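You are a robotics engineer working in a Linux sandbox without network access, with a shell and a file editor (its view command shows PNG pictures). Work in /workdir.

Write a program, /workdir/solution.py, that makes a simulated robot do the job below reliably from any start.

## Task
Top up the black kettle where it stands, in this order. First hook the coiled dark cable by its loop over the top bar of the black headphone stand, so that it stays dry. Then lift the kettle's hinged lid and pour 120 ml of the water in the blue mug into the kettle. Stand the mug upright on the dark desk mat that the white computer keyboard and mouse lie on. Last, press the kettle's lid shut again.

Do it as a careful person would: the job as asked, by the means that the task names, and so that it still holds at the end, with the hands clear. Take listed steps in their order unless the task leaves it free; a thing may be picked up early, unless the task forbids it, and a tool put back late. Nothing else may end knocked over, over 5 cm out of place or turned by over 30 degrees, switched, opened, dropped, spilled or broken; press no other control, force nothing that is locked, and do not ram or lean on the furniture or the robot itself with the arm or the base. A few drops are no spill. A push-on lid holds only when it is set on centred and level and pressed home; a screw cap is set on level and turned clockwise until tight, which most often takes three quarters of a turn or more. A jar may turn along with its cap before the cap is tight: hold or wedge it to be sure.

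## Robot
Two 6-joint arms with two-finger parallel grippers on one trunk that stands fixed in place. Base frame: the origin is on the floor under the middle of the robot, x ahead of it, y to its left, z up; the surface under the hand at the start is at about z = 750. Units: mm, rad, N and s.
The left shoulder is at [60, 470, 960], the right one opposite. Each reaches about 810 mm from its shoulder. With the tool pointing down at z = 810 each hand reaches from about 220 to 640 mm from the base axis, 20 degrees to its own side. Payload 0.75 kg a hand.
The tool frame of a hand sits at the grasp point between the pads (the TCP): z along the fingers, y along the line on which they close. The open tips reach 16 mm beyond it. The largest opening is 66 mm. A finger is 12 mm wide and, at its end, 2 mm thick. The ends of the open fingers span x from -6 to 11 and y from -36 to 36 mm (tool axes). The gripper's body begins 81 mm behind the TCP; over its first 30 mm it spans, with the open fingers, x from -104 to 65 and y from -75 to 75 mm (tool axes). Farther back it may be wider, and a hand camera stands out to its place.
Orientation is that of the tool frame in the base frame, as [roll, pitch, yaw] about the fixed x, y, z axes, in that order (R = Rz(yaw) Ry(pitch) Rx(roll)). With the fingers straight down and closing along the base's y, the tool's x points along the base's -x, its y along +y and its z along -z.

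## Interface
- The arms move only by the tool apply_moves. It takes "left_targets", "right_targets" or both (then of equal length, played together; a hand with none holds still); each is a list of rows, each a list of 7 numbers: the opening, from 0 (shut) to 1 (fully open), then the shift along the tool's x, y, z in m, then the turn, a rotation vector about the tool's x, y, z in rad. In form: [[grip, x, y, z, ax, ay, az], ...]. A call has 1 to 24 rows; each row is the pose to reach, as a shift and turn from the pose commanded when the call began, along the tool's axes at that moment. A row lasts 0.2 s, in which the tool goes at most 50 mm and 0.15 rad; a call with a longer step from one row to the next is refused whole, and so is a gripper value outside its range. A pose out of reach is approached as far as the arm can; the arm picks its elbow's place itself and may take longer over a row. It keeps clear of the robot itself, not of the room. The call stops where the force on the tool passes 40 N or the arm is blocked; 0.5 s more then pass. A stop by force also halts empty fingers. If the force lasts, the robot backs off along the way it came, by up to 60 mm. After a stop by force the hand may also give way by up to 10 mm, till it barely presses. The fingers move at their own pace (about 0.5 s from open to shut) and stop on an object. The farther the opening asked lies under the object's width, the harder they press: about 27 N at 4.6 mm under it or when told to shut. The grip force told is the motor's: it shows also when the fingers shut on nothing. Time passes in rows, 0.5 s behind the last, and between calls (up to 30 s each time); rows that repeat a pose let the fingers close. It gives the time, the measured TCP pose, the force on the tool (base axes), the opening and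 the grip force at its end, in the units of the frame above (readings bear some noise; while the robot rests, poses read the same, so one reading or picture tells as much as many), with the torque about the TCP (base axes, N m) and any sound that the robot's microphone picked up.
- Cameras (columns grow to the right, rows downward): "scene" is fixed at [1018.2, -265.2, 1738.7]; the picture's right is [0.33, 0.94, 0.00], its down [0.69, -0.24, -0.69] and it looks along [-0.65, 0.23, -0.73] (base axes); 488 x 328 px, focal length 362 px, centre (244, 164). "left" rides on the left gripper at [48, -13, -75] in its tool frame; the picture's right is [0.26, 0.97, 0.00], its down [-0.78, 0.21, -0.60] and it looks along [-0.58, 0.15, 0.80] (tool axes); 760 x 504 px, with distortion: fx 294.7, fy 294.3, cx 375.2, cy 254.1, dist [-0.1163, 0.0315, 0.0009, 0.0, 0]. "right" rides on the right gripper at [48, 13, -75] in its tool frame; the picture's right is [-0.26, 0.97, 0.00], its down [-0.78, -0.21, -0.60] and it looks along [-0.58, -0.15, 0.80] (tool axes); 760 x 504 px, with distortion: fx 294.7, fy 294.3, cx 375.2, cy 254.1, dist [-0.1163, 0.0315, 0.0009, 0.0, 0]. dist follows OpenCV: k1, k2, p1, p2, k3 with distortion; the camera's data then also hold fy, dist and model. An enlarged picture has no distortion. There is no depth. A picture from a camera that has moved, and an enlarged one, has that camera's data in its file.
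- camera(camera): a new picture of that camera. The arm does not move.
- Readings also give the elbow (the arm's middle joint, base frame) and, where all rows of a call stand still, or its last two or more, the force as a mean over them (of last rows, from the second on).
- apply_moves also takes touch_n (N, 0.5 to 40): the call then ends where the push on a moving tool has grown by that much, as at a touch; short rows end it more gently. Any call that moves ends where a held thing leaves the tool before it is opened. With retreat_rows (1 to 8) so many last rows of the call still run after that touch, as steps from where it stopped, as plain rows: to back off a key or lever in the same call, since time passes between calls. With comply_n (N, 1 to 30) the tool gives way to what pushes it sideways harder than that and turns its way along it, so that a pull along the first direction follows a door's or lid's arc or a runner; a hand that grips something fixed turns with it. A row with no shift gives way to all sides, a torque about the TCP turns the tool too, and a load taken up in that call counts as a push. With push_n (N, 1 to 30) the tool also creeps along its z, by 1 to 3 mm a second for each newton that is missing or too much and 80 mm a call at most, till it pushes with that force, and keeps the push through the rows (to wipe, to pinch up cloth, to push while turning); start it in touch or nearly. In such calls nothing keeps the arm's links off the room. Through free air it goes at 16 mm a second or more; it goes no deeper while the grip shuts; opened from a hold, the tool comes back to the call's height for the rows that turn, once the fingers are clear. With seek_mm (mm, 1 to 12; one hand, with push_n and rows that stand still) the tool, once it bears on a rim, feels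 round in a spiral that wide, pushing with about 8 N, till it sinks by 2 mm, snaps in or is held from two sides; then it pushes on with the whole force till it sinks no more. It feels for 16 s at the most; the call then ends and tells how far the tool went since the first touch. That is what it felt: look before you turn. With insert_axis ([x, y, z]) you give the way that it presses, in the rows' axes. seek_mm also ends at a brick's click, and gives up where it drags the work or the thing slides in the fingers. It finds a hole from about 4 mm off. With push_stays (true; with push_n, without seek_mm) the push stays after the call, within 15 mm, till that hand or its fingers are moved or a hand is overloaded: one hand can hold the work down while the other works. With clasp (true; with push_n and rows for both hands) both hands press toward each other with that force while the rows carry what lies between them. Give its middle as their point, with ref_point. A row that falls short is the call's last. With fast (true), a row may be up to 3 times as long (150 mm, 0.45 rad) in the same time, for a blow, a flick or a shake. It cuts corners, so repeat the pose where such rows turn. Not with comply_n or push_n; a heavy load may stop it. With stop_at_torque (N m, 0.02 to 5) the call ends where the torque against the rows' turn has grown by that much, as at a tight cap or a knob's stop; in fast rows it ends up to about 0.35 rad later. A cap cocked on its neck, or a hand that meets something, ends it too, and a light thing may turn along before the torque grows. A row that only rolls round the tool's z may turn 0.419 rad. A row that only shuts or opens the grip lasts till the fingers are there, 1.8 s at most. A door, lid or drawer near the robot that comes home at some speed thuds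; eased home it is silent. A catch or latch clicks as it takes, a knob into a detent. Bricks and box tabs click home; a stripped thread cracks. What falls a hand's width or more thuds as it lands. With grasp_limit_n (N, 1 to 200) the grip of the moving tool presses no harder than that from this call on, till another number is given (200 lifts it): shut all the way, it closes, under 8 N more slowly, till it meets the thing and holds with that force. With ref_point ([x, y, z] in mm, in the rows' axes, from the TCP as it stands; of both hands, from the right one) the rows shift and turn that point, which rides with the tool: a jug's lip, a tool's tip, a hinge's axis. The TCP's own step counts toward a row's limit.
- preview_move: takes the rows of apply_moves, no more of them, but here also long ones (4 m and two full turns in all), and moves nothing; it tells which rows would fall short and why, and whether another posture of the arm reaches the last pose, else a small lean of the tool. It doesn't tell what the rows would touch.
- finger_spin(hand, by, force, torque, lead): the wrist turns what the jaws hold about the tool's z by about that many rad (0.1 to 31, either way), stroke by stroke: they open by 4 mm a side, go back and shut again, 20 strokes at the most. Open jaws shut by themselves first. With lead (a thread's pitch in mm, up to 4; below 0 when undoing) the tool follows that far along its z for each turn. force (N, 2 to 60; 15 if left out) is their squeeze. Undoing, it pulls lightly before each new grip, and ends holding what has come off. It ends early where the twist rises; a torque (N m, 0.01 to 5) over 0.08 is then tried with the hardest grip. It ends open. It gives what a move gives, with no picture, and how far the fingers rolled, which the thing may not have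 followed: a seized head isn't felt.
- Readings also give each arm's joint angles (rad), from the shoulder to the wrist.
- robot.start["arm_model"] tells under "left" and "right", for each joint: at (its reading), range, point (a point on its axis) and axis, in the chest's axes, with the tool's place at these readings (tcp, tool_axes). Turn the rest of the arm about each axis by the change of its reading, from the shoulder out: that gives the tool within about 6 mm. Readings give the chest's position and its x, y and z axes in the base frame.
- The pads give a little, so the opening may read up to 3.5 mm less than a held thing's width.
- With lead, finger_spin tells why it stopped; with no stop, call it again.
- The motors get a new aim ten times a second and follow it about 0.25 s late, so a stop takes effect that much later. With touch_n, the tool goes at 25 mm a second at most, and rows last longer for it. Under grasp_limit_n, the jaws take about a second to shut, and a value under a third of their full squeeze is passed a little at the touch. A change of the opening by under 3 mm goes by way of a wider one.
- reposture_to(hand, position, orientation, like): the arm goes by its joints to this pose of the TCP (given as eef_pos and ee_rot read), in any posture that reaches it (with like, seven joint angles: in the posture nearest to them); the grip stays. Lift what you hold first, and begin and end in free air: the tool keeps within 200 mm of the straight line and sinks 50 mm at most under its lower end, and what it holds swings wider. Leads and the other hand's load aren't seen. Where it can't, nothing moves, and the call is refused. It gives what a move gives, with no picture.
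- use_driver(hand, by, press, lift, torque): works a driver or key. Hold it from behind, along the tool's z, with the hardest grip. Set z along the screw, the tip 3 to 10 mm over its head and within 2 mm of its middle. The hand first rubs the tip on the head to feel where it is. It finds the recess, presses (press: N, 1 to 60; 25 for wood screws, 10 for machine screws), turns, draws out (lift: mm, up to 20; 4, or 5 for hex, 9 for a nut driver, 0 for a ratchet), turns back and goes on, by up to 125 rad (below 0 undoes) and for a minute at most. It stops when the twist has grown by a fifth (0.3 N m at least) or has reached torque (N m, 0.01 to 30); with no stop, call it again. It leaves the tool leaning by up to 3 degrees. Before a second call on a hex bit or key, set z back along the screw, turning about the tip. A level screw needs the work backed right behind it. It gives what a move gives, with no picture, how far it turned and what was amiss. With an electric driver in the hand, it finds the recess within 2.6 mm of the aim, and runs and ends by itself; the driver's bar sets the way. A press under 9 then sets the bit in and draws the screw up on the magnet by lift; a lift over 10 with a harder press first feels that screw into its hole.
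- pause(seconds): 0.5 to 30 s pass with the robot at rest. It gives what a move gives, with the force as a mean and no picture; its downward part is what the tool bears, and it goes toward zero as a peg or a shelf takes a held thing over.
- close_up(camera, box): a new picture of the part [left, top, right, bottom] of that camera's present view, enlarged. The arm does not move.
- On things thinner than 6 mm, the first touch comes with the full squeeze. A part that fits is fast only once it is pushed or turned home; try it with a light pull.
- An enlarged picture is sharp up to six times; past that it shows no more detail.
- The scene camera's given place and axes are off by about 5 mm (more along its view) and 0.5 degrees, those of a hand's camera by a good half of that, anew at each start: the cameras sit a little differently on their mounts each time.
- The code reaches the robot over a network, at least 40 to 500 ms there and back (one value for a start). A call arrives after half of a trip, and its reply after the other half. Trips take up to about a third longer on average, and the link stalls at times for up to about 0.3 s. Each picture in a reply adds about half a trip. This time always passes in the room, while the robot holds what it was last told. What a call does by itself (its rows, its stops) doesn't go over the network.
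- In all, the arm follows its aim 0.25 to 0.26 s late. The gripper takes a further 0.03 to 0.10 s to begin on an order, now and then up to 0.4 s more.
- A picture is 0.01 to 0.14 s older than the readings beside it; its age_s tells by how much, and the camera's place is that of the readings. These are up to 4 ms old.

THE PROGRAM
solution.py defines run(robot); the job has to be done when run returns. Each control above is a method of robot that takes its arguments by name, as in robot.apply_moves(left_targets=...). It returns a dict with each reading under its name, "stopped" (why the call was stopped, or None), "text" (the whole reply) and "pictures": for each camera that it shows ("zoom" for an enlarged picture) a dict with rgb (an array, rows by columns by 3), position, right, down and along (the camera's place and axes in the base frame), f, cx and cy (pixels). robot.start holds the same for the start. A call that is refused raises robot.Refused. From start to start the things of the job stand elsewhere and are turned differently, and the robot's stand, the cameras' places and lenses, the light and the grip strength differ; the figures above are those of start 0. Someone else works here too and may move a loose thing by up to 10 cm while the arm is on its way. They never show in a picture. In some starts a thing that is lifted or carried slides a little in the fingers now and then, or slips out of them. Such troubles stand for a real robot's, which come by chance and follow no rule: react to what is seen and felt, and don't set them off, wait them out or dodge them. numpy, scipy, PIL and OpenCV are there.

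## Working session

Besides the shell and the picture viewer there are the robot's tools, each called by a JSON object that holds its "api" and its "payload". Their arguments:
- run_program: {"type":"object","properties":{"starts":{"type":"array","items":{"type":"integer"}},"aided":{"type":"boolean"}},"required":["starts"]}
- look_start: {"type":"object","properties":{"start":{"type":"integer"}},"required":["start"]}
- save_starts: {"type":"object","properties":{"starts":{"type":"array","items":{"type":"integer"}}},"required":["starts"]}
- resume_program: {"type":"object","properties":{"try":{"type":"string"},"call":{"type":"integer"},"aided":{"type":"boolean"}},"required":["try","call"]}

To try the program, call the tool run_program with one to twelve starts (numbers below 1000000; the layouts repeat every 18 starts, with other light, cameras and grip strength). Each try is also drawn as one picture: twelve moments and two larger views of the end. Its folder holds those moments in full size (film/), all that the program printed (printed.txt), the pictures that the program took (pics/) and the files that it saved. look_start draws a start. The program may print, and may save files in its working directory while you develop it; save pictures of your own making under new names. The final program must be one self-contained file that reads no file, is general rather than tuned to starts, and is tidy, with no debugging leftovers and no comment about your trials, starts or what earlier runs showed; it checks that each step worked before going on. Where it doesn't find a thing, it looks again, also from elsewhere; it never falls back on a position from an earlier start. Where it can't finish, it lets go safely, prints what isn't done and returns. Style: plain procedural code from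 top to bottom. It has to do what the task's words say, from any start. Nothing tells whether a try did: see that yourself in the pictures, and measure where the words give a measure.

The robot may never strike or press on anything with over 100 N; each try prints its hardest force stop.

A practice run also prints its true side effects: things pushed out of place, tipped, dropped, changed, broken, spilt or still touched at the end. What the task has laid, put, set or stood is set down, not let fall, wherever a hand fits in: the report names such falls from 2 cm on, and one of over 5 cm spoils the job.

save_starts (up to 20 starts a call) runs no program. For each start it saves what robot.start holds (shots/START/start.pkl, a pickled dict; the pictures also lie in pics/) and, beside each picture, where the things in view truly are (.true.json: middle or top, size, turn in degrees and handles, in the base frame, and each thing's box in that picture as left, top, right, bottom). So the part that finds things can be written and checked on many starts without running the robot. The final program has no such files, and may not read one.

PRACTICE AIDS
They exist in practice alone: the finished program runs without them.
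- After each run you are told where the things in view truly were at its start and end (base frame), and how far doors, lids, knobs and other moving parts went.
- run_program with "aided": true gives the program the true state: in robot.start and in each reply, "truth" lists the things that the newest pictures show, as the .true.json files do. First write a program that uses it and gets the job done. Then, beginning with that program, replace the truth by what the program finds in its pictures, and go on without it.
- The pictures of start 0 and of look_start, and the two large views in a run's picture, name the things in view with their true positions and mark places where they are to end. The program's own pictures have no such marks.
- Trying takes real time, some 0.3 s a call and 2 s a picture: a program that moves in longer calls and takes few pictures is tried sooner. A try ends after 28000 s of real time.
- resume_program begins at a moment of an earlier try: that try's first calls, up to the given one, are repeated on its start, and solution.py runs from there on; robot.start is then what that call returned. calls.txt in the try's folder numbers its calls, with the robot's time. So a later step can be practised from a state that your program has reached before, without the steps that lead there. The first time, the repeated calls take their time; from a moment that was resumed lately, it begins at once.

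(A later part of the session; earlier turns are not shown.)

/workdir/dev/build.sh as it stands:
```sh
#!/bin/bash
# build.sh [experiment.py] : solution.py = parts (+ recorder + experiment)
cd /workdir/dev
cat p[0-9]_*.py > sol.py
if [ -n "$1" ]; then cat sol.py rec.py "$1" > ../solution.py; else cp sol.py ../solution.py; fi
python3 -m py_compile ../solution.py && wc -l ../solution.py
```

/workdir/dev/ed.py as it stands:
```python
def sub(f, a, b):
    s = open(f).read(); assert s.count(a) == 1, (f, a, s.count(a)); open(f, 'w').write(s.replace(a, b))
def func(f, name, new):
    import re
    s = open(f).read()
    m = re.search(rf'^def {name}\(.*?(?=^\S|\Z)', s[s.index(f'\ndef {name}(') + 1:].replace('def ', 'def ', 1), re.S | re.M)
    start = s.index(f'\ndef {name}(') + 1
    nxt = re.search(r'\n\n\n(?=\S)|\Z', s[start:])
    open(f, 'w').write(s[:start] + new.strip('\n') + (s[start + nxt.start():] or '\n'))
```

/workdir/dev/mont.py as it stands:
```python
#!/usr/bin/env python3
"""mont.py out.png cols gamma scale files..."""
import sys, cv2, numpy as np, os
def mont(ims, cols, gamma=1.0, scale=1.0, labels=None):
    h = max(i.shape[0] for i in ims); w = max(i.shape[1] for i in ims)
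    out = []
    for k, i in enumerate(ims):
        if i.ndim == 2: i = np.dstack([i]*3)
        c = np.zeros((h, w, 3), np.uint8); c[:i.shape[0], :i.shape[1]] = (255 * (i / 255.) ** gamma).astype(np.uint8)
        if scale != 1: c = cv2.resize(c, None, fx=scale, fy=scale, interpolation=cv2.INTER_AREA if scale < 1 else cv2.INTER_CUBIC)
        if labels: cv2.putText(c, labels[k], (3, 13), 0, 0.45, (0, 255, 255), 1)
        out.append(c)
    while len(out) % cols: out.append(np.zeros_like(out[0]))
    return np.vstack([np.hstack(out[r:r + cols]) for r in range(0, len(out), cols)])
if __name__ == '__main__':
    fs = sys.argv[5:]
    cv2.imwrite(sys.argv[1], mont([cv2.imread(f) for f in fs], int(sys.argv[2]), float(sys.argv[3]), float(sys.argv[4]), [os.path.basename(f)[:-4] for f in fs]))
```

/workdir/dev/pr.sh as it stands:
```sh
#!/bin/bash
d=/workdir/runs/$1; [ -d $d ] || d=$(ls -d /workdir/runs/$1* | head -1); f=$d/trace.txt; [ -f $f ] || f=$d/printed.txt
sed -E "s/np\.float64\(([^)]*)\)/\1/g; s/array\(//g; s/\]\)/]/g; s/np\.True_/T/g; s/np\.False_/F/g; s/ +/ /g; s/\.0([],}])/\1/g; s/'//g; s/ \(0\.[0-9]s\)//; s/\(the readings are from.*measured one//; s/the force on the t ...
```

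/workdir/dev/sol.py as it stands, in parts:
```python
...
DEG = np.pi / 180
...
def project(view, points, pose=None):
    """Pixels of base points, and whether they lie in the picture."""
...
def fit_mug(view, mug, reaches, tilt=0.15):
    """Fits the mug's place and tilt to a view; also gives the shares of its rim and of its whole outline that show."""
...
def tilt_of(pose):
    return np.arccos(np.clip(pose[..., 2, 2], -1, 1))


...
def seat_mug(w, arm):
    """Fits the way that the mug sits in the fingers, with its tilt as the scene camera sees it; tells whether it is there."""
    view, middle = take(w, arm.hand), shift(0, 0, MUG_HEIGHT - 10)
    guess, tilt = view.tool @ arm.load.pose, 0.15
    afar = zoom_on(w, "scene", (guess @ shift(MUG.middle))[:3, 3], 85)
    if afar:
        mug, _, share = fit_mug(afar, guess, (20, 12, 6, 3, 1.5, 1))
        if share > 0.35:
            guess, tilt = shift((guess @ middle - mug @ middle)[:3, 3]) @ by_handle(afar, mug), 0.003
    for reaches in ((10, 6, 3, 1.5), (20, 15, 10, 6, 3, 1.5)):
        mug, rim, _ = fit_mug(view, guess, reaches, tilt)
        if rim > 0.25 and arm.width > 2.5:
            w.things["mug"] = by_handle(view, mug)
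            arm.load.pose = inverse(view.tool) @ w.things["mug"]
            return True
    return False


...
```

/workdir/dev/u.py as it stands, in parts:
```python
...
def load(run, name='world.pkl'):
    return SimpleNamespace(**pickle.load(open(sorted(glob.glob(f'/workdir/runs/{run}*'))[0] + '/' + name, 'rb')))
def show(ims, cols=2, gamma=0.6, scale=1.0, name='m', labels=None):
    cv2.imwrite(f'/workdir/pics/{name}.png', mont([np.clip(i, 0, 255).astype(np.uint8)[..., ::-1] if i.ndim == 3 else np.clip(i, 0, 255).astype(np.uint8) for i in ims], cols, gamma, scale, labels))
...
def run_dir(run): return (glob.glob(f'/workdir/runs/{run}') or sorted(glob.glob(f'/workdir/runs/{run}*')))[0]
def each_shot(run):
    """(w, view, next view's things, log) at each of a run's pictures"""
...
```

View /workdir/runs/024_start0/film.png

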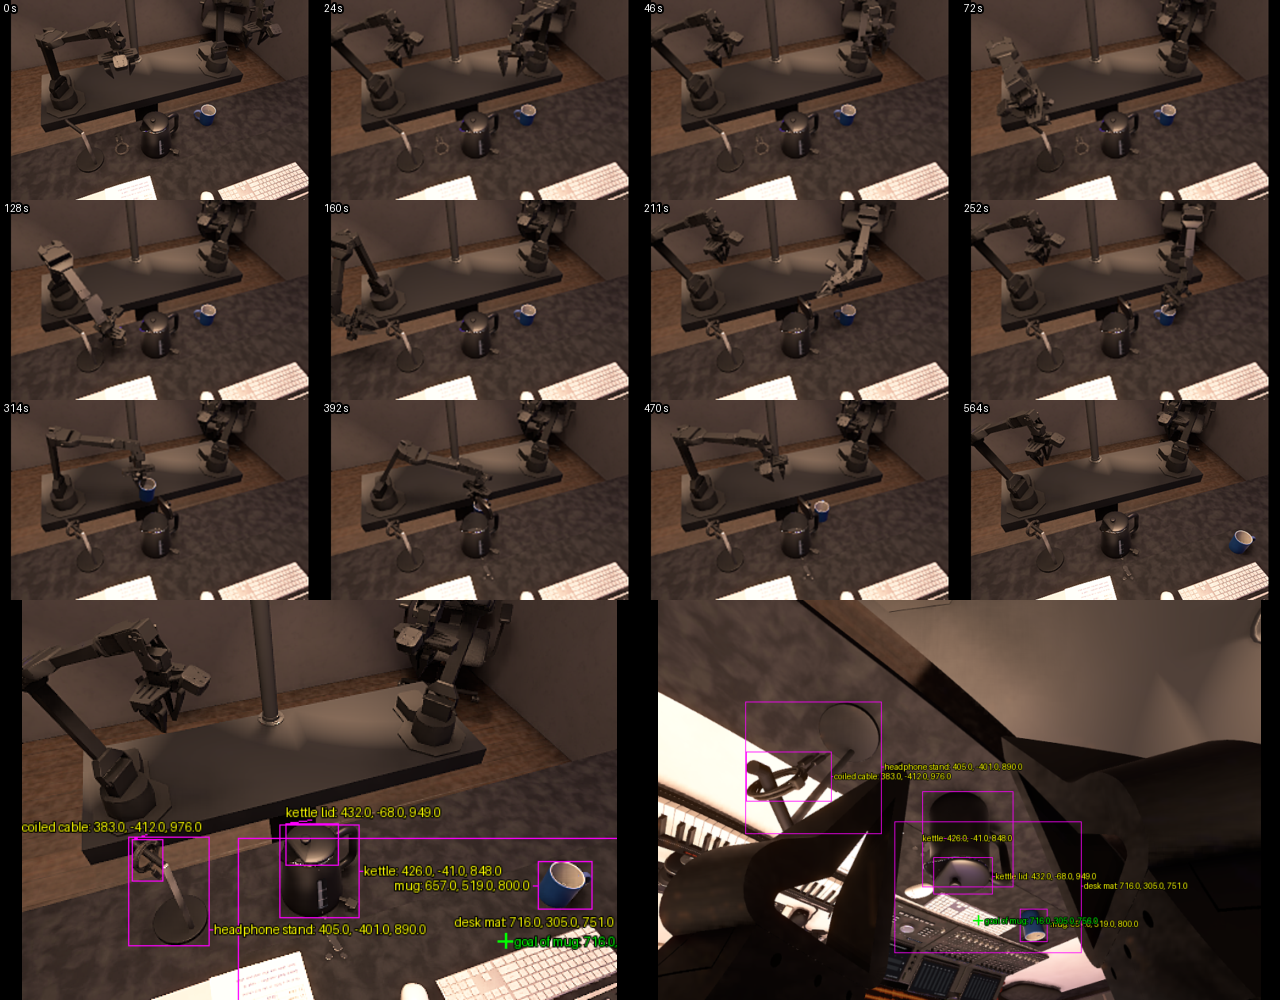

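```bash
cd /workdir/dev; for n in 0 6 8 9 10 12 13 14; do echo "--- $n"; ./pr.sh 024_start$n | grep -E "gauge|sweep_to|poured|SOUND|STOP|confirm.*-> \(F|refit.*False|search.*|hanging|glide.*-> \([a-z]|travel.*False|seat_mug.*\(F|fit_kettle.*\(F" | sed -n '5,$p' | cut -c1-110 | sed -E 's/ -> / /; s/\{.*//' | tr '\n' ';' ; echo; done
```

```text
--- 0
 [61] refit stand (right False False); [62] hanging_support 0.6068077840959112; [85] gauge left 181.8; [143] sweep_to_keep 181.8 121.8 0.7330382858376184 63.2; [150] sweep_to_keep 126.9 61.8 0.7330382858376184 76.0; [169] gauge right 63.5;poured 118 ml; [196] gauge right 63.3; [224] gauge left 67.5; SOUND call 237 heard: click;
--- 6
 [60] hanging_support 0.5156940945183198; [83] gauge left 187.2; [129] sweep_to_keep 187.2 127.2 0.7186549676588279 62.2; [140] sweep_to_keep 127.9 67.2 0.7186549676588279 74.6; [159] gauge left 65.9;poured 121 ml; [163] refit kettle (right False False); [166] refit kettle (right False False); SOUND call 174 heard: click;
--- 8
 [54] refit stand (right False False); [57] refit stand (right False False); [63] hanging_support 0.44864884237613833; [84] gauge left 183.4; [115] sweep_to_keep 183.4 123.4 0.7319835942884743 62.9; [126] sweep_to_keep 113.6 63.4 0.7319835942884743 75.2; [143] gauge left 60.0;poured 123 ml; SOUND call 154 heard: click;
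--- 9
 [47] refit cable (right False False); [48] refit cable (scene False False); [48] confirm cable (False 0.03 [267.0 -203.9 165.8] 750.9 ; [51] search cable ([396.2 -169.5  -39.9] 0.31 ; [54] search cable ([228.6 -278.7 103.6] 0.19 ; [57] search cable ([228.6 -277.9 103.5] 0.18 ; [60] search cable ([332.4 -140.7 165.9] 0.61 ; [83] refit stand (right False False); [84] hanging_support 0.5710875302138009; [103] gauge left 185.0; [146] sweep_to_keep 185.0 125.0 0.7263141299711244 62.6; [153] sweep_to_keep 119.5 65.0 0.7263141299711244 75.0; [168] gauge left 64.3;poured 121 ml; SOUND call 179 heard: click;
--- 10
 [53] refit stand (right False False); [56] refit stand (right False False); [62] hanging_support 0.5779294328856285; [84] gauge left 186.3; [112] sweep_to_keep 186.3 126.3 0.7219842382218724 62.4; [119] sweep_to_keep 126.3 66.3 0.7219842382218724 74.8; [135] gauge left 65.1;poured 121 ml; SOUND call 152 heard: click;
--- 12
 [60] hanging_support 0.5467364669130188; [82] gauge left 178.5; [115] sweep_to_keep 178.5 118.5 0.7330382858376184 63.8; [122] sweep_to_keep 119.7 58.5 0.7330382858376184 76.8; [144] gauge left 59.4;poured 119 ml; SOUND call 156 heard: click;
--- 13
 [60] hanging_support 0.48946052105887; [80] gauge left 188.1; [111] sweep_to_keep 188.1 128.1 0.7156626071572434 62.1; [118] sweep_to_keep 130.5 68.1 0.7156626071572434 74.5; [136] gauge left 66.9;poured 121 ml; SOUND call 149 heard: click;
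--- 14
 [53] refit stand (right False False); [56] refit stand (right False False); [62] hanging_support 0.5378694752512381; [84] gauge left 185.7; [109] sweep_to_keep 185.7 125.7 0.7238749625022514 62.5; [138] sweep_to_keep 116.0 65.7 0.7238749625022514 74.7; [160] gauge left 64.9;poured 121 ml; SOUND call 173 heard: click;
```

```bash
cd /workdir/dev; ./pr.sh 024_start0 | sed -n '/\[13[0-9]\]/,/\[16[0-9]\]/p' | grep -v fit_mug | cut -c1-170; ls ../runs/024_start0/film; cat > t67.py <<'EOF'
from u import *
ims = []; lab = []
for run in sys.argv[1:]:
    for w, v, nxt, L in each_shot(run): last = v; k = w.things['kettle']
    f = sorted(glob.glob(run_dir(run) + '/film/*'))
    im = cv2.imread([x for x in f if 'scene' in x or True][11])[..., ::-1]
    s = im.shape[1] / w.whole['scene'].rgb.shape[1]
    c = (project(w.whole['scene'], k[:3, 3] + 40 * Z)[0] * s).astype(int); r = int(60 * s)
    ims.append(cv2.resize(cv2.copyMakeBorder(im, r, r, r, r, cv2.BORDER_CONSTANT)[c[1]:c[1] + 2 * r, c[0]:c[0] + 2 * r], (380, 380), interpolation=cv2.INTER_CUBIC)); lab.append(run)
show(ims, 4, 0.6, labels=lab)
EOF
python3 t67.py 024_start{0,6,8,9,10,12,13,14}
```

```text
 [134] seat_mug right -> (True 22 [6. -36. -8.] [0.13 -0.01 -0.99] w 5.4 bend 57 F 21 {[457 -199 1041] -53 t22})
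 [135] fit_kettle -> (True 0.68 [441.9 -68.8 105.7] 81 {[420 -20 1006] now: 81.9})
 [135] pourings 400 right -> (-0.83 [192.  -120.1 105. ])
 [138] seat_mug right -> (True 37.9 [6. -35. -9.] [0.13 -0.  -0.99] w 5.3 bend 53 F 30 {[495 -130 1041] -56 t38})
 [139] fit_kettle -> (True 0.65 [441.5 -68.1 105.7] 80.6 {[420 -20 1006] now: 81.9})
 [139] pourings 400 right -> (-0.84 [192.  -118.0 105. ])
 [142] seat_mug right -> (True 41.4 [6. -35. -9.] [0.12 -0.  -0.99] w 5.3 bend 53 F 23 {[498 -114 1044] -57 t42})
 [143] fit_kettle -> (True 0.65 [441.4 -68.2 105.5] 80.7 {[420 -20 1006] now: 81.9})
 [143] over_kettle right -> True (4.1s)
 [143] sweep_to_keep 181.8 121.8 0.7330382858376184 -> 63.2
 [144] glide 5 right -> ([0.23 0.8  -0.55] F [-0.4 -1.3 -0.4] w 5.3)
 [146] pourings 400 right -> (-0.85 [192.  -118.2 105. ])
 [149] seat_mug right -> (True 41.2 [6. -35. -9.] [0.12 0.01 -0.99] w 5 bend 53 F 16 {[500 -116 1046] -57 t42})
 [150] fit_kettle -> (True 0.64 [441.5 -68.3  105.4] 80.7 {[420 -20 1006] now: 81.8})
 [150] over_kettle right -> True (1.1s)
 [150] sweep_to_keep 126.9 61.8 0.7330382858376184 -> 76.0
 [151] glide 5 right -> ([2.76 -0.8  -5.08] F [17.7 18.1 2.1] w 5.0)
CHECKPOINT pour call 153
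 [153] settings right -> (-1.08 [310.0 1.69 140. ])
 [158] travel 18 right -> True
00_0s.png
01_24s.png
02_46s.png
03_72s.png
04_128s.png
05_160s.png
06_211s.png
07_252s.png
08_314s.png
09_392s.png
10_470s.png
11_564s.pngTraceback (most recent call last):
  File "/workdir/dev/t67.py", line 4, in <module>
    for w, v, nxt, L in each_shot(run): last = v; k = w.things['kettle']
                                                      ~~~~~~~~^^^^^^^^^^
KeyError: 'kettle'
```

View /workdir/pics/m.png

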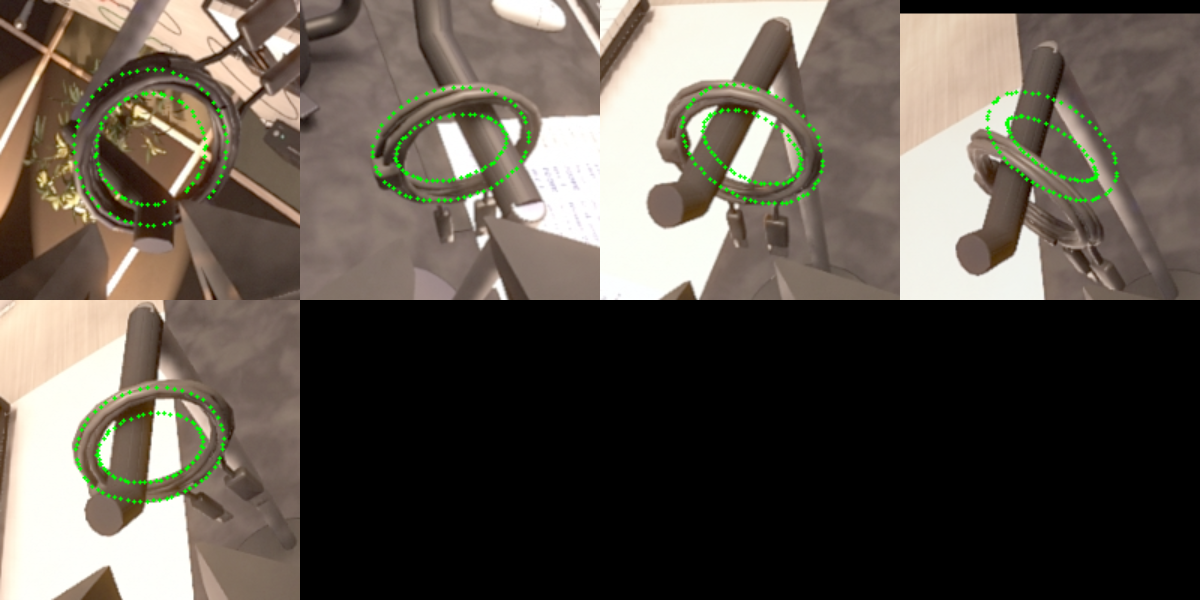

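```bash
cd /workdir/dev; sed -i "s/    for w, v, nxt, L in each_shot(run): last = v; k = w.things\['kettle'\]/    w = SimpleNamespace(**pickle.load(open(run_dir(run) + '\/pour.pkl', 'rb'))); k = w.things['kettle']/" t67.py; python3 t67.py 024_start{0,6,8,9,10,12,13,14}
```

```text
(no output)
```

View /workdir/pics/m.png

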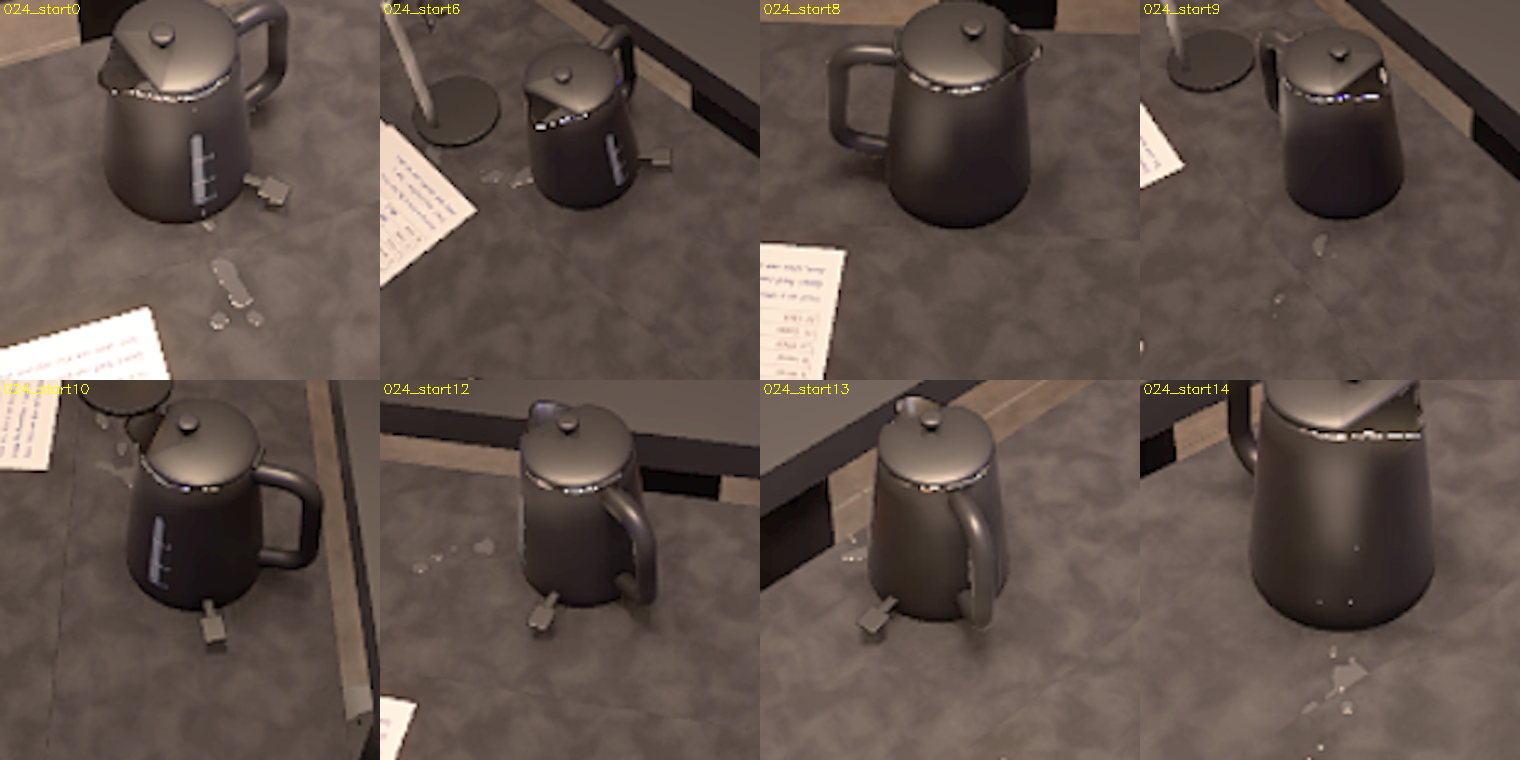

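```bash
cd /workdir/runs; ls 020_start17 024_start0; grep -il "spil" */*.txt | head; tail -5 020_start17/calls.txt; cat /workdir/dev/x2.py | head -70; cd ../dev; cat t53.py | head -50
```

```text
020_start17:
calls.txt
film
film.png
log.pkl
mug_to_mat.pkl
pics
pour.pkl
printed.txt
set_mug.pkl
shots.pkl
shut_lid.pkl
solution.py
take_mug.pkl
top_up.pkl
trace.txt

024_start0:
calls.txt
film
film.png
find_things.pkl
hang_cable.pkl
log.pkl
mug_to_mat.pkl
open_lid.pkl
pics
pour.pkl
printed.txt
set_mug.pkl
shots.pkl
shut_lid.pkl
solution.py
take_mug.pkl
top_up.pkl
trace.txt
164 413.0 s apply_moves
165 414.7 s apply_moves
166 415.1 s camera
167 419.7 s apply_moves
168 423.7 s apply_moves
def ready(w):
    full = gauge(w, nearest_arm(w, "mug"))
    tilts = np.linspace(min(tilt_to_keep(full) - 6 * DEG, 42 * DEG), tilt_to_keep(full - TOP_UP) + OVERSHOOT, 5)
    arm, ends = take_to_pour(w, tilts)
    choice = over_kettle(w, arm, tilts)
    glide(w, arm, pouring(w, arm, choice, tilts)[0] @ inverse(arm.load.pose), 5)
    note(w, w.robot.pause(seconds=1.5))
    w.x = (full, tilts, arm.hand, ends, choice)
def sweep(w):
    full, tilts, hand, ends, choice = w.x; arm = w.arms[hand]
    peak = tilt_to_keep(full - TOP_UP) + OVER
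    sweep = np.r_[tilts[0], np.arange(peak, tilts[0], -TIP)[::-1], [peak] * HOLD, np.arange(peak, tilts[0], -BACK)[1:], tilts[0]]
    print('sweep', sweep / DEG)
    tools = pouring(w, arm, choice, sweep) @ inverse(arm.load.pose)
    t0 = w.robot.last['time']
    print(play(w, arm, joints_for(arm, tools[1:])[0]), 'took', w.robot.last['time'] - t0)
    check_hold(w, arm); kettle_stays(w, arm)
    set_mug(w, arm, ends)
    print('poured', full - gauge(w, arm))
OVER, TIP, HOLD, BACK = 2 * DEG, 3 * DEG, 1, 6 * DEG
def series(w):
    full, tilts, hand, ends, choice = w.x; arm = w.arms[hand]
    sweep = np.r_[tilts[0], np.arange(66 * DEG, tilts[0], -6 * DEG)[::-1]]
    tools = pouring(w, arm, choice, sweep) @ inverse(arm.load.pose)
    play(w, arm, joints_for(arm, tools[1:])[0]); t0 = w.robot.last['time']
    for k in range(8):
        zoom_on(w, 'scene', w.things['kettle'][:3, 3] + 250 * Z, 120)
        print('t', w.robot.last['time'] - t0, tr('mug'), tilt_of(tool_now(arm) @ arm.load.pose) / DEG)
    play(w, arm, joints_for(arm, tools[-2::-1])[0])
    check_hold(w, arm)
    set_mug(w, arm, ends)
    print('poured', full - gauge(w, arm))
from u import *
from scipy.optimize import brentq
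def static(t): return water_in(MUG_HEIGHT-MUG_BORE*np.tan(t), np.asarray(t))
def sim(water, rows, k, n, B=0, tau=0.12):
    tl=np.interp(np.arange(0,len(rows)+3,0.1),range(len(rows)),rows); f=tl[0]; Q=[]
    for t in tl:
        f+=(t-f)*0.02/tau
        q=k*max(water-B-static(f*DEG),0)**n; water-=0.02*q; Q.append(q)
    return water
D=[(181.4,np.array([42,43.3,46.3,49.3,52.3,55.3,58.3,61.3,64.3,67.3,70.3,73.3,73.3,67.3,61.3,55.3,49.3,43.3,42])-2.1,93.2),
   (181.4,np.r_[42,48,54,60,[66]*9,60,54,48,42]-1.6,105.3)]
if __name__=='__main__':
  for n in (1,1.25,1.5,2):
    for B in (0,3):
        ks=[brentq(lambda k: sim(w0,r,k,n,B)-w1,1e-3,20) for w0,r,w1 in D]
        k=np.mean(ks)
        print(n,B,np.array(ks)*100,'after 3.3 s at 67:',round(sim(183,np.r_[42,50,58,[67]*17,58,50],k,n,B),1))
```

```bash
cd /workdir/dev; for n in 14 9; do echo "--- $n"; ./pr.sh 024_start$n | sed -n '/CHECKPOINT take_mug/,/CHECKPOINT pour/p' | grep -v "fit_mug\|CHECK" | cut -c1-135; done; python3 sh.py 024_start9 50 51 53 54 56 57 59 60
```

```text
--- 14
 [99] pourings 400 left -> (-0.46 [136.  138.5 80. ])
 [103] seat_mug left -> (True 26.6 [6. 35. -11.] [0.46 0.03 -0.89] w 7 bend 51 F 2 {[505 155 1049] 22 t27})
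 [104] fit_kettle -> (True 0.72 [397.4 28.4 -174.1 ] 81.4 {[340 29 1006] now: 81.8})
 [104] pourings 400 left -> (-0.37 [136.  122.4 80. ])
 [108] seat_mug left -> (True 41.4 [6. 35. -11.] [0.46 0.02 -0.89] w 7 bend 61 F 16 {[455 19 1025] 16 t42})
 [109] fit_kettle -> (True 0.67 [396.8 28.4 -174. ] 79.8 {[340 29 1006] now: 81.8})
 [109] over_kettle left -> True (1.9s)
 [109] sweep_to_keep 185.7 125.7 0.7238749625022514 -> 62.5
 [110] glide 5 left -> ([0.51 -2.06 -8.77] F [20.9 -15.6 -1.4] w 7.0)
 [112] pourings 400 left -> (-0.43 [136.  138.6 80. ])
 [116] seat_mug left -> (True 54.8 [7. 29. -24.] [0.4  0.24 -0.88] w 5.9 bend 55 F 22 {[451 12 1028] 5 t42})
 [117] fit_kettle -> (True 0.69 [396.9 28.4 -173.9] 79.9 {[340 29 1006] now: 81.8})
 [117] pourings 400 left -> (-0.64 [136.  106.5 105. ])
 [121] seat_mug left -> (True 32 [6. 34. -11.] [0.39 0.02 -0.92] w 5.9 bend 56 F 7 {[444 11 1023] 28 t33})
 [122] fit_kettle -> (True 0.69 [396.9 28.5 -173.8] 79.9 {[340 29 1006] now: 81.8})
 [122] pourings 400 left -> (-0.61 [136.  170.6 80. ])
 [128] seat_mug left -> (True 41.2 [6. 35. -9.] [0.38 0.01 -0.93] w 5.9 bend 55 F 25 {[454 16 1024] 4 t42})
 [129] fit_kettle -> (True 0.69 [396.8 28.4 -173.9] 79.9 {[340 29 1006] now: 81.8})
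 [129] pourings 400 left -> (-0.69 [128.  129.7 80. ])
 [133] seat_mug left -> (True 42.8 [6. 35. -8.] [0.34 0.02 -0.94] w 5.7 bend 57 F 26 {[445 7 1025] 7 t43})
 [134] fit_kettle -> (True 0.69 [396.8 28.4 -173.9] 79.9 {[340 29 1006] now: 81.8})
 [134] pourings 400 left -> (-0.69 [128.  158.5 80. ])
 [137] seat_mug left -> (True 40.4 [6. 35. -8.] [0.34 0.02 -0.94] w 5.7 bend 56 F 29 {[448 8 1016] 6 t41})
 [138] fit_kettle -> (True 0.68 [396.8 28.4 -173.9] 79.9 {[340 29 1006] now: 81.8})
 [138] over_kettle left -> True (6.9s)
 [138] sweep_to_keep 116.0 65.7 0.7238749625022514 -> 74.7
 [139] glide 5 left -> ([0.59 -0.1  -1.87] F [20.7 -19.4 1.1] w 5.7)
--- 9
 [118] pourings 400 left -> (-0.3 [208.  96.7 55. ])
 [125] seat_mug left -> (True 24.7 [6. 35. -10.] [0.44 0.  -0.9 ] w 6.6 bend 57 F 30 {[481 116 1090] 135 t26})
 [126] fit_kettle -> (True 0.6 [373.5 44.4 -80.3] -1.7 {[381 -11 1006] now: 81.7})
 [127] travel 45 right -> True
 [128] watch 150 right -> True
 [128] fit_kettle -> (True 0.48 [373.2  40.4 -79.9] 80.5 {[381 -11 1006] now: 81.7})
 [129] travel right -> True
 [129] pourings 400 left -> (-0.23 [208.  98.9 55. ])
 [133] seat_mug left -> (True 42 [6. 34. -11.] [0.43 0.01 -0.9 ] w 6.6 bend 88 F 20 {[407 145 1008] 107 t42})
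 [134] fit_kettle -> (True 0.67 [373.9 44.3 -80.1] 80 {[381 -11 1006] now: 81.7})
 [134] pourings 400 left -> (-0.28 [208.  96.7 55. ])
 [139] seat_mug left -> (True 43.1 [5. 35. -9.] [0.36 0.01 -0.93] w 5.8 bend 90 F 22 {[409 143 1000] 115 t43})
 [140] fit_kettle -> (True 0.65 [374.0 44.5 -80.0] 79.9 {[381 -11 1006] now: 81.7})
 [140] pourings 400 left -> (-0.33 [208.  92.5 55. ])
 [145] seat_mug left -> (True 41.7 [5. 35. -9.] [0.36 0.01 -0.93] w 5.8 bend 86 F 22 {[405 145 1005] 116 t42})
 [146] fit_kettle -> (True 0.66 [374.0 44.4 -80.1 ] 79.9 {[381 -11 1006] now: 81.7})
 [146] over_kettle left -> True (4.3s)
 [146] sweep_to_keep 185.0 125.0 0.7263141299711244 -> 62.6
 [147] glide 5 left -> ([-1.07 -0.2  1.82] F [3.9 -5 -0.1] w 5.8)
 [149] pourings 400 left -> (-0.32 [208.  92.8 55. ])
 [152] seat_mug left -> (True 43.1 [5. 35. -8.] [0.31 0.01 -0.95] w 5 bend 86 F 22 {[410 146 1003] 113 t43})
 [153] fit_kettle -> (True 0.66 [373.9 44.3 -80.0] 80 {[381 -11 1006] now: 81.8})
 [153] over_kettle left -> True
 [153] sweep_to_keep 119.5 65.0 0.7263141299711244 -> 75.0
 [154] glide 5 left -> ([0.03 0.1  3. ] F [-7.5 17.2 -10.1] w 5.0)
```

View /workdir/pics/m.png

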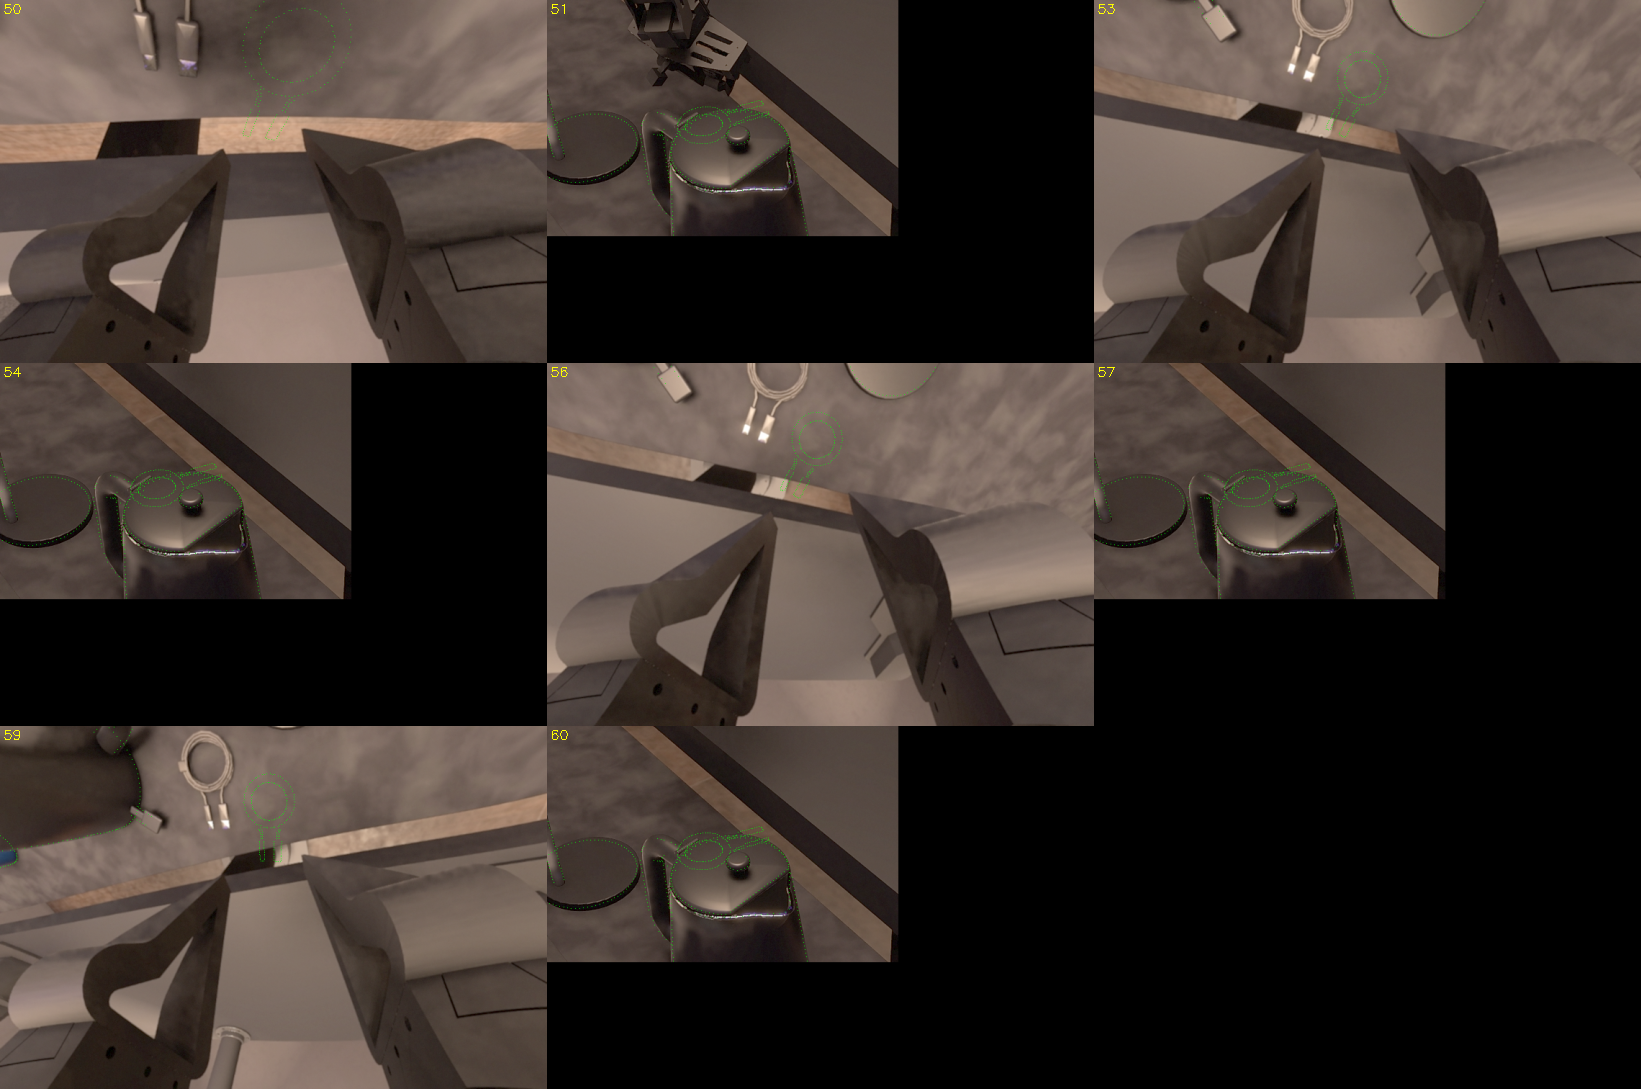

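```bash
cd /workdir/dev; ./pr.sh 024_start14 | grep -E "^ *\[(108|116|121)\] fit_mug"; cat sv.py | head -30; python3 sv.py 024_start14 107 108 115 116
```

```text
 [108] fit_mug -> (scene 2002 41.4 [0.3  0.61])
 [108] fit_mug 0.003 -> (left 295 41.4 [0.42 0.25])
 [116] fit_mug -> (scene 1988 54.8 [0.03 0.4 ])
 [116] fit_mug 0.003 -> (left 295 54.8 [0.31 0.17])
 [121] fit_mug -> (scene 1951 32 [0.3 0.6])
 [121] fit_mug 0.003 -> (left 295 32 [0.37 0.34])
"""sv.py run call... : views with the fitted mug outline"""
from sh import *
S = shots(sys.argv[1]); ims = []; lab = []
for k, v in enumerate(S):
    if v.call in map(int, sys.argv[2:]):
        v.cache = {}
        im = (255 * (v.rgb / 255.) ** 0.7).astype(np.uint8)
        if v.camera == 'scene' and v.f > 1300 and any(v.loads.values()):
            h = next(h for h in v.loads if v.loads[h]); guess = S[k - 1].tool @ v.loads[h][1]
            mug, rim, share = fit_mug(v, guess, (20, 12, 6, 3, 1.5, 1))
            im = dots(v, placed(mug, mug_edges(placed(inverse(mug), v.pose[None, :3, 3])[0])[0]), (255, 0, 0), im)
            for u_, v_ in mug_matches(v, MUG, mug, 1.5, ())[1]:
                if 0 <= v_ < im.shape[0] - 1 and 0 <= u_ < im.shape[1] - 1: im[int(round(v_)), int(round(u_))] = (0, 255, 0)
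            print(v.call, tilt_of(mug) / DEG, rim, share)
        ims.append(cv2.resize(im, (600, 400), interpolation=cv2.INTER_AREA if im.shape[1] > 600 else cv2.INTER_CUBIC)); lab.append(str(v.call))
show(ims, 2 if len(ims) <= 4 else 3, 1.0, 1.0 if len(ims) <= 4 else 0.85, labels=lab)
108 41.43748709385255 0.3 0.6115384615384616
116 54.84445989881963 0.025 0.4
```

View /workdir/pics/m.png

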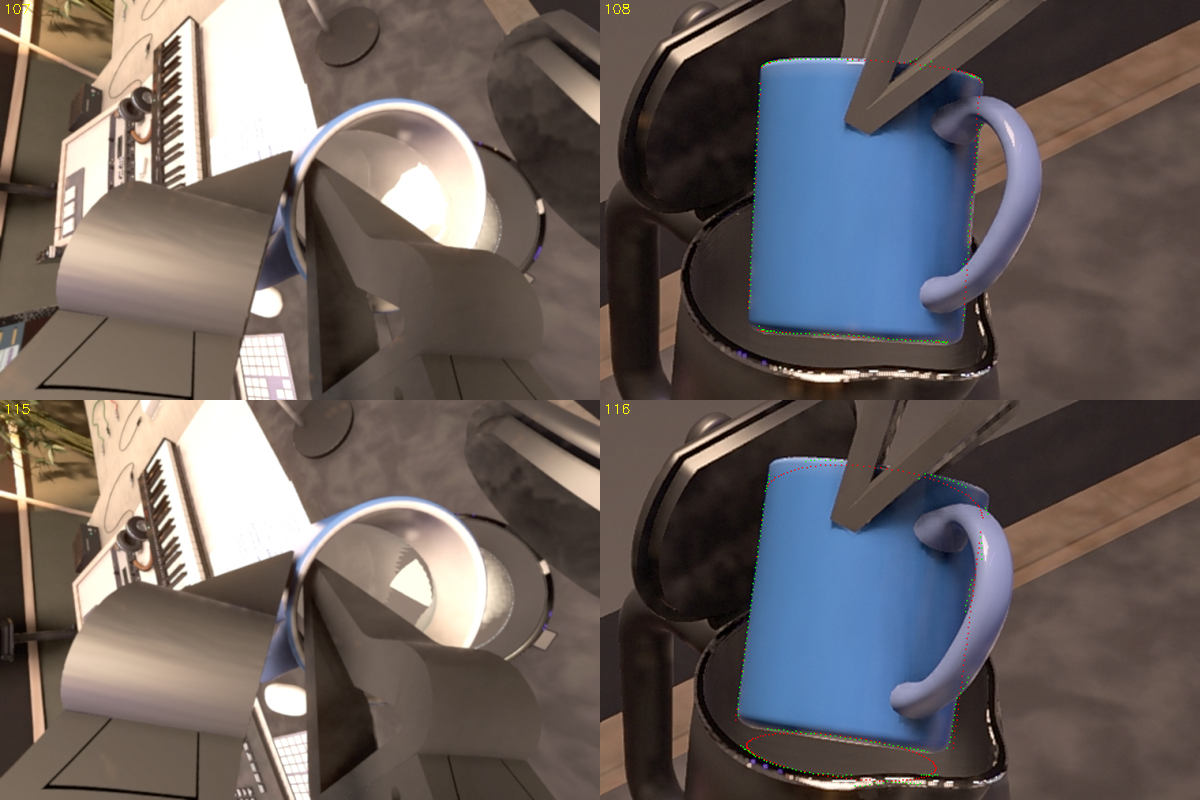

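```bash
cd /workdir/dev; python3 - <<'EOF'
from ed import *
sub('p8_mug.py', '''        mug, _, share = fit_mug(afar, guess, (20, 12, 6, 3, 1.5, 1))
        if share > 0.35:
''', '''        mug, _, share = max((fit_mug(afar, guess, (20, 12, 6, 3, 1.5, 1)[first:]) for first in range(4)), key=lambda fit: fit[2])
        if share > 0.35 and abs(mug[:3, 2] @ view.tool[:3, 1]) < 0.12:
''')
EOF
./build.sh; cat > t68.py <<'EOF'
from u import *
import sol
for run in sys.argv[1:]:
    out = []; prev = None
    for w, v, nxt, L in each_shot(run):
        h = [h for h in v.loads if v.loads[h] and v.loads[h][0] == 'mug']
        if h and v.camera == 'scene' and prev is not None and prev.camera == h[0] and prev.call == v.call - 1:
            arm = w.arms[h[0]]; old = arm.load.pose
            tr = [t for e in L[v.call - 1:v.call + 1] for t in e[2].get('truth', []) if t['name'] == 'mug']
            sol.take = lambda w, c, p=prev: p
            res = []
            for afar in (v, None):
                sol.zoom_on = lambda *a: afar; arm.load.pose = old
                shares = []
                ok = seat_mug(w, arm); res.append(tilt_of(w.things['mug']) / DEG - tr[-1].get('tilt', 0) if ok else np.nan)
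            share = max(fit_mug(v, prev.tool @ old, (20, 12, 6, 3, 1.5, 1)[first:])[2] for first in range(4))
            out.append(f"{v.call}:t{tr[-1].get('tilt', 0):.0f} {res[0]:+.1f}/{res[1]:+.1f} s{share:.2f}")
        prev = v
    print(run, ' | '.join(out), flush=True)
EOF
(python3 t68.py 024_start{0,6,8,9} > /tmp/a.txt &  python3 t68.py 024_start{10,12,13,14} > /tmp/b.txt; wait); cat /tmp/a.txt /tmp/b.txt
```

```text
1875 ../solution.py
024_start0 96:t2 +0.5/-0.7 s0.82 | 99:t0 +0.4/+1.5 s0.82 | 102:t0 +0.9/+2.2 s0.41 | 105:t1 +1.8/+1.8 s0.25 | 122:t3 -0.2/-0.2 s0.17 | 125:t1 +0.0/+0.1 s0.37 | 134:t22 -0.0/+0.9 s0.66 | 138:t38 -0.1/+0.5 s0.65 | 142:t42 -0.6/+0.3 s0.68 | 149:t42 -0.8/+0.3 s0.68 | 160:t1 -0.1/-0.1 s0.30 | 163:t1 -0.7/-0.7 s0.11 | 181:t2 +0.3/+0.3 s0.08 | 184:t1 -0.2/-0.2 s0.24 | 187:t2 +0.6/-1.0 s0.82 | 190:t1 -0.8/+0.3 s0.71 | 207:t1 +0.8/+4.0 s0.67 | 210:t0 +0.8/+2.7 s0.76 | 215:t0 +0.6/+6.0 s0.86 | 218:t0 +0.3/+1.7 s0.86
024_start6 95:t6 +0.2/+0.2 s0.11 | 98:t1 -1.0/-1.0 s0.02 | 102:t26 -0.3/-0.6 s0.50 | 110:t36 -3.2/-3.2 s0.35 | 118:t42 -0.2/-1.6 s0.36 | 125:t41 -1.8/-1.8 s0.34 | 136:t46 -4.0/-4.0 s0.33 | 150:t9 -0.4/-8.3 s0.54 | 153:t0 +0.4/+0.2 s0.45
024_start8 97:t5 +0.2/+1.0 s0.86 | 100:t4 -0.4/+0.7 s0.86 | 105:t27 -0.7/+0.8 s0.87 | 110:t41 +0.1/+0.6 s0.62 | 114:t42 +0.3/+0.9 s0.62 | 125:t44 -0.0/+0.9 s0.63 | 134:t1 +0.2/+0.5 s0.86 | 137:t0 +0.3/+0.9 s0.85
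024_start9 115:t3 -0.0/-0.0 s0.09 | 118:t1 -0.5/-0.5 s0.18 | 125:t26 -1.3/-1.1 s0.58 | 133:t42 +0.0/-0.4 s0.65 | 139:t43 +0.1/-5.5 s0.63 | 145:t42 -0.3/-0.3 s0.62 | 152:t43 +0.1/+0.2 s0.65
024_start10 96:t2 +0.3/-0.4 s0.53 | 99:t0 +0.3/+1.6 s0.57 | 104:t27 -0.5/-0.5 s0.04 | 108:t42 +0.1/+0.1 s0.06 | 118:t40 -0.1/-0.1 s0.06
024_start12 95:t2 -0.0/-0.3 s0.93 | 98:t0 +0.2/+1.4 s0.93 | 103:t28 -1.1/-1.9 s0.90 | 110:t43 -0.9/-1.5 s0.88 | 114:t43 -0.8/-1.6 s0.88 | 121:t41 -0.1/-0.9 s0.87 | 135:t3 -0.8/-2.3 s0.91 | 138:t1 -0.8/+0.3 s0.91
024_start13 92:t10 -0.2/-1.7 s0.62 | 95:t0 +0.4/+0.9 s0.70 | 101:t25 +0.3/-0.6 s0.91 | 106:t35 -0.6/+1.5 s0.91 | 110:t40 +0.3/+0.4 s0.87 | 117:t41 -0.5/-0.5 s0.87 | 127:t1 -0.5/-0.3 s0.76 | 130:t1 -0.7/+0.0 s0.75
024_start14 96:t1 -0.3/+0.3 s0.74 | 99:t1 -0.8/-0.2 s0.76 | 103:t27 -0.4/-0.9 s0.69 | 108:t42 -0.6/-5.2 s0.61 | 116:t42 +0.1/-6.3 s0.57 | 121:t33 -1.0/+2.7 s0.60 | 128:t42 +1.0/-6.7 s0.59 | 133:t43 -0.3/-2.8 s0.63 | 137:t41 -0.7/+0.2 s0.56 | 147:t5 +0.1/-0.2 s0.90 | 151:t0 +0.3/+0.7 s0.91
```

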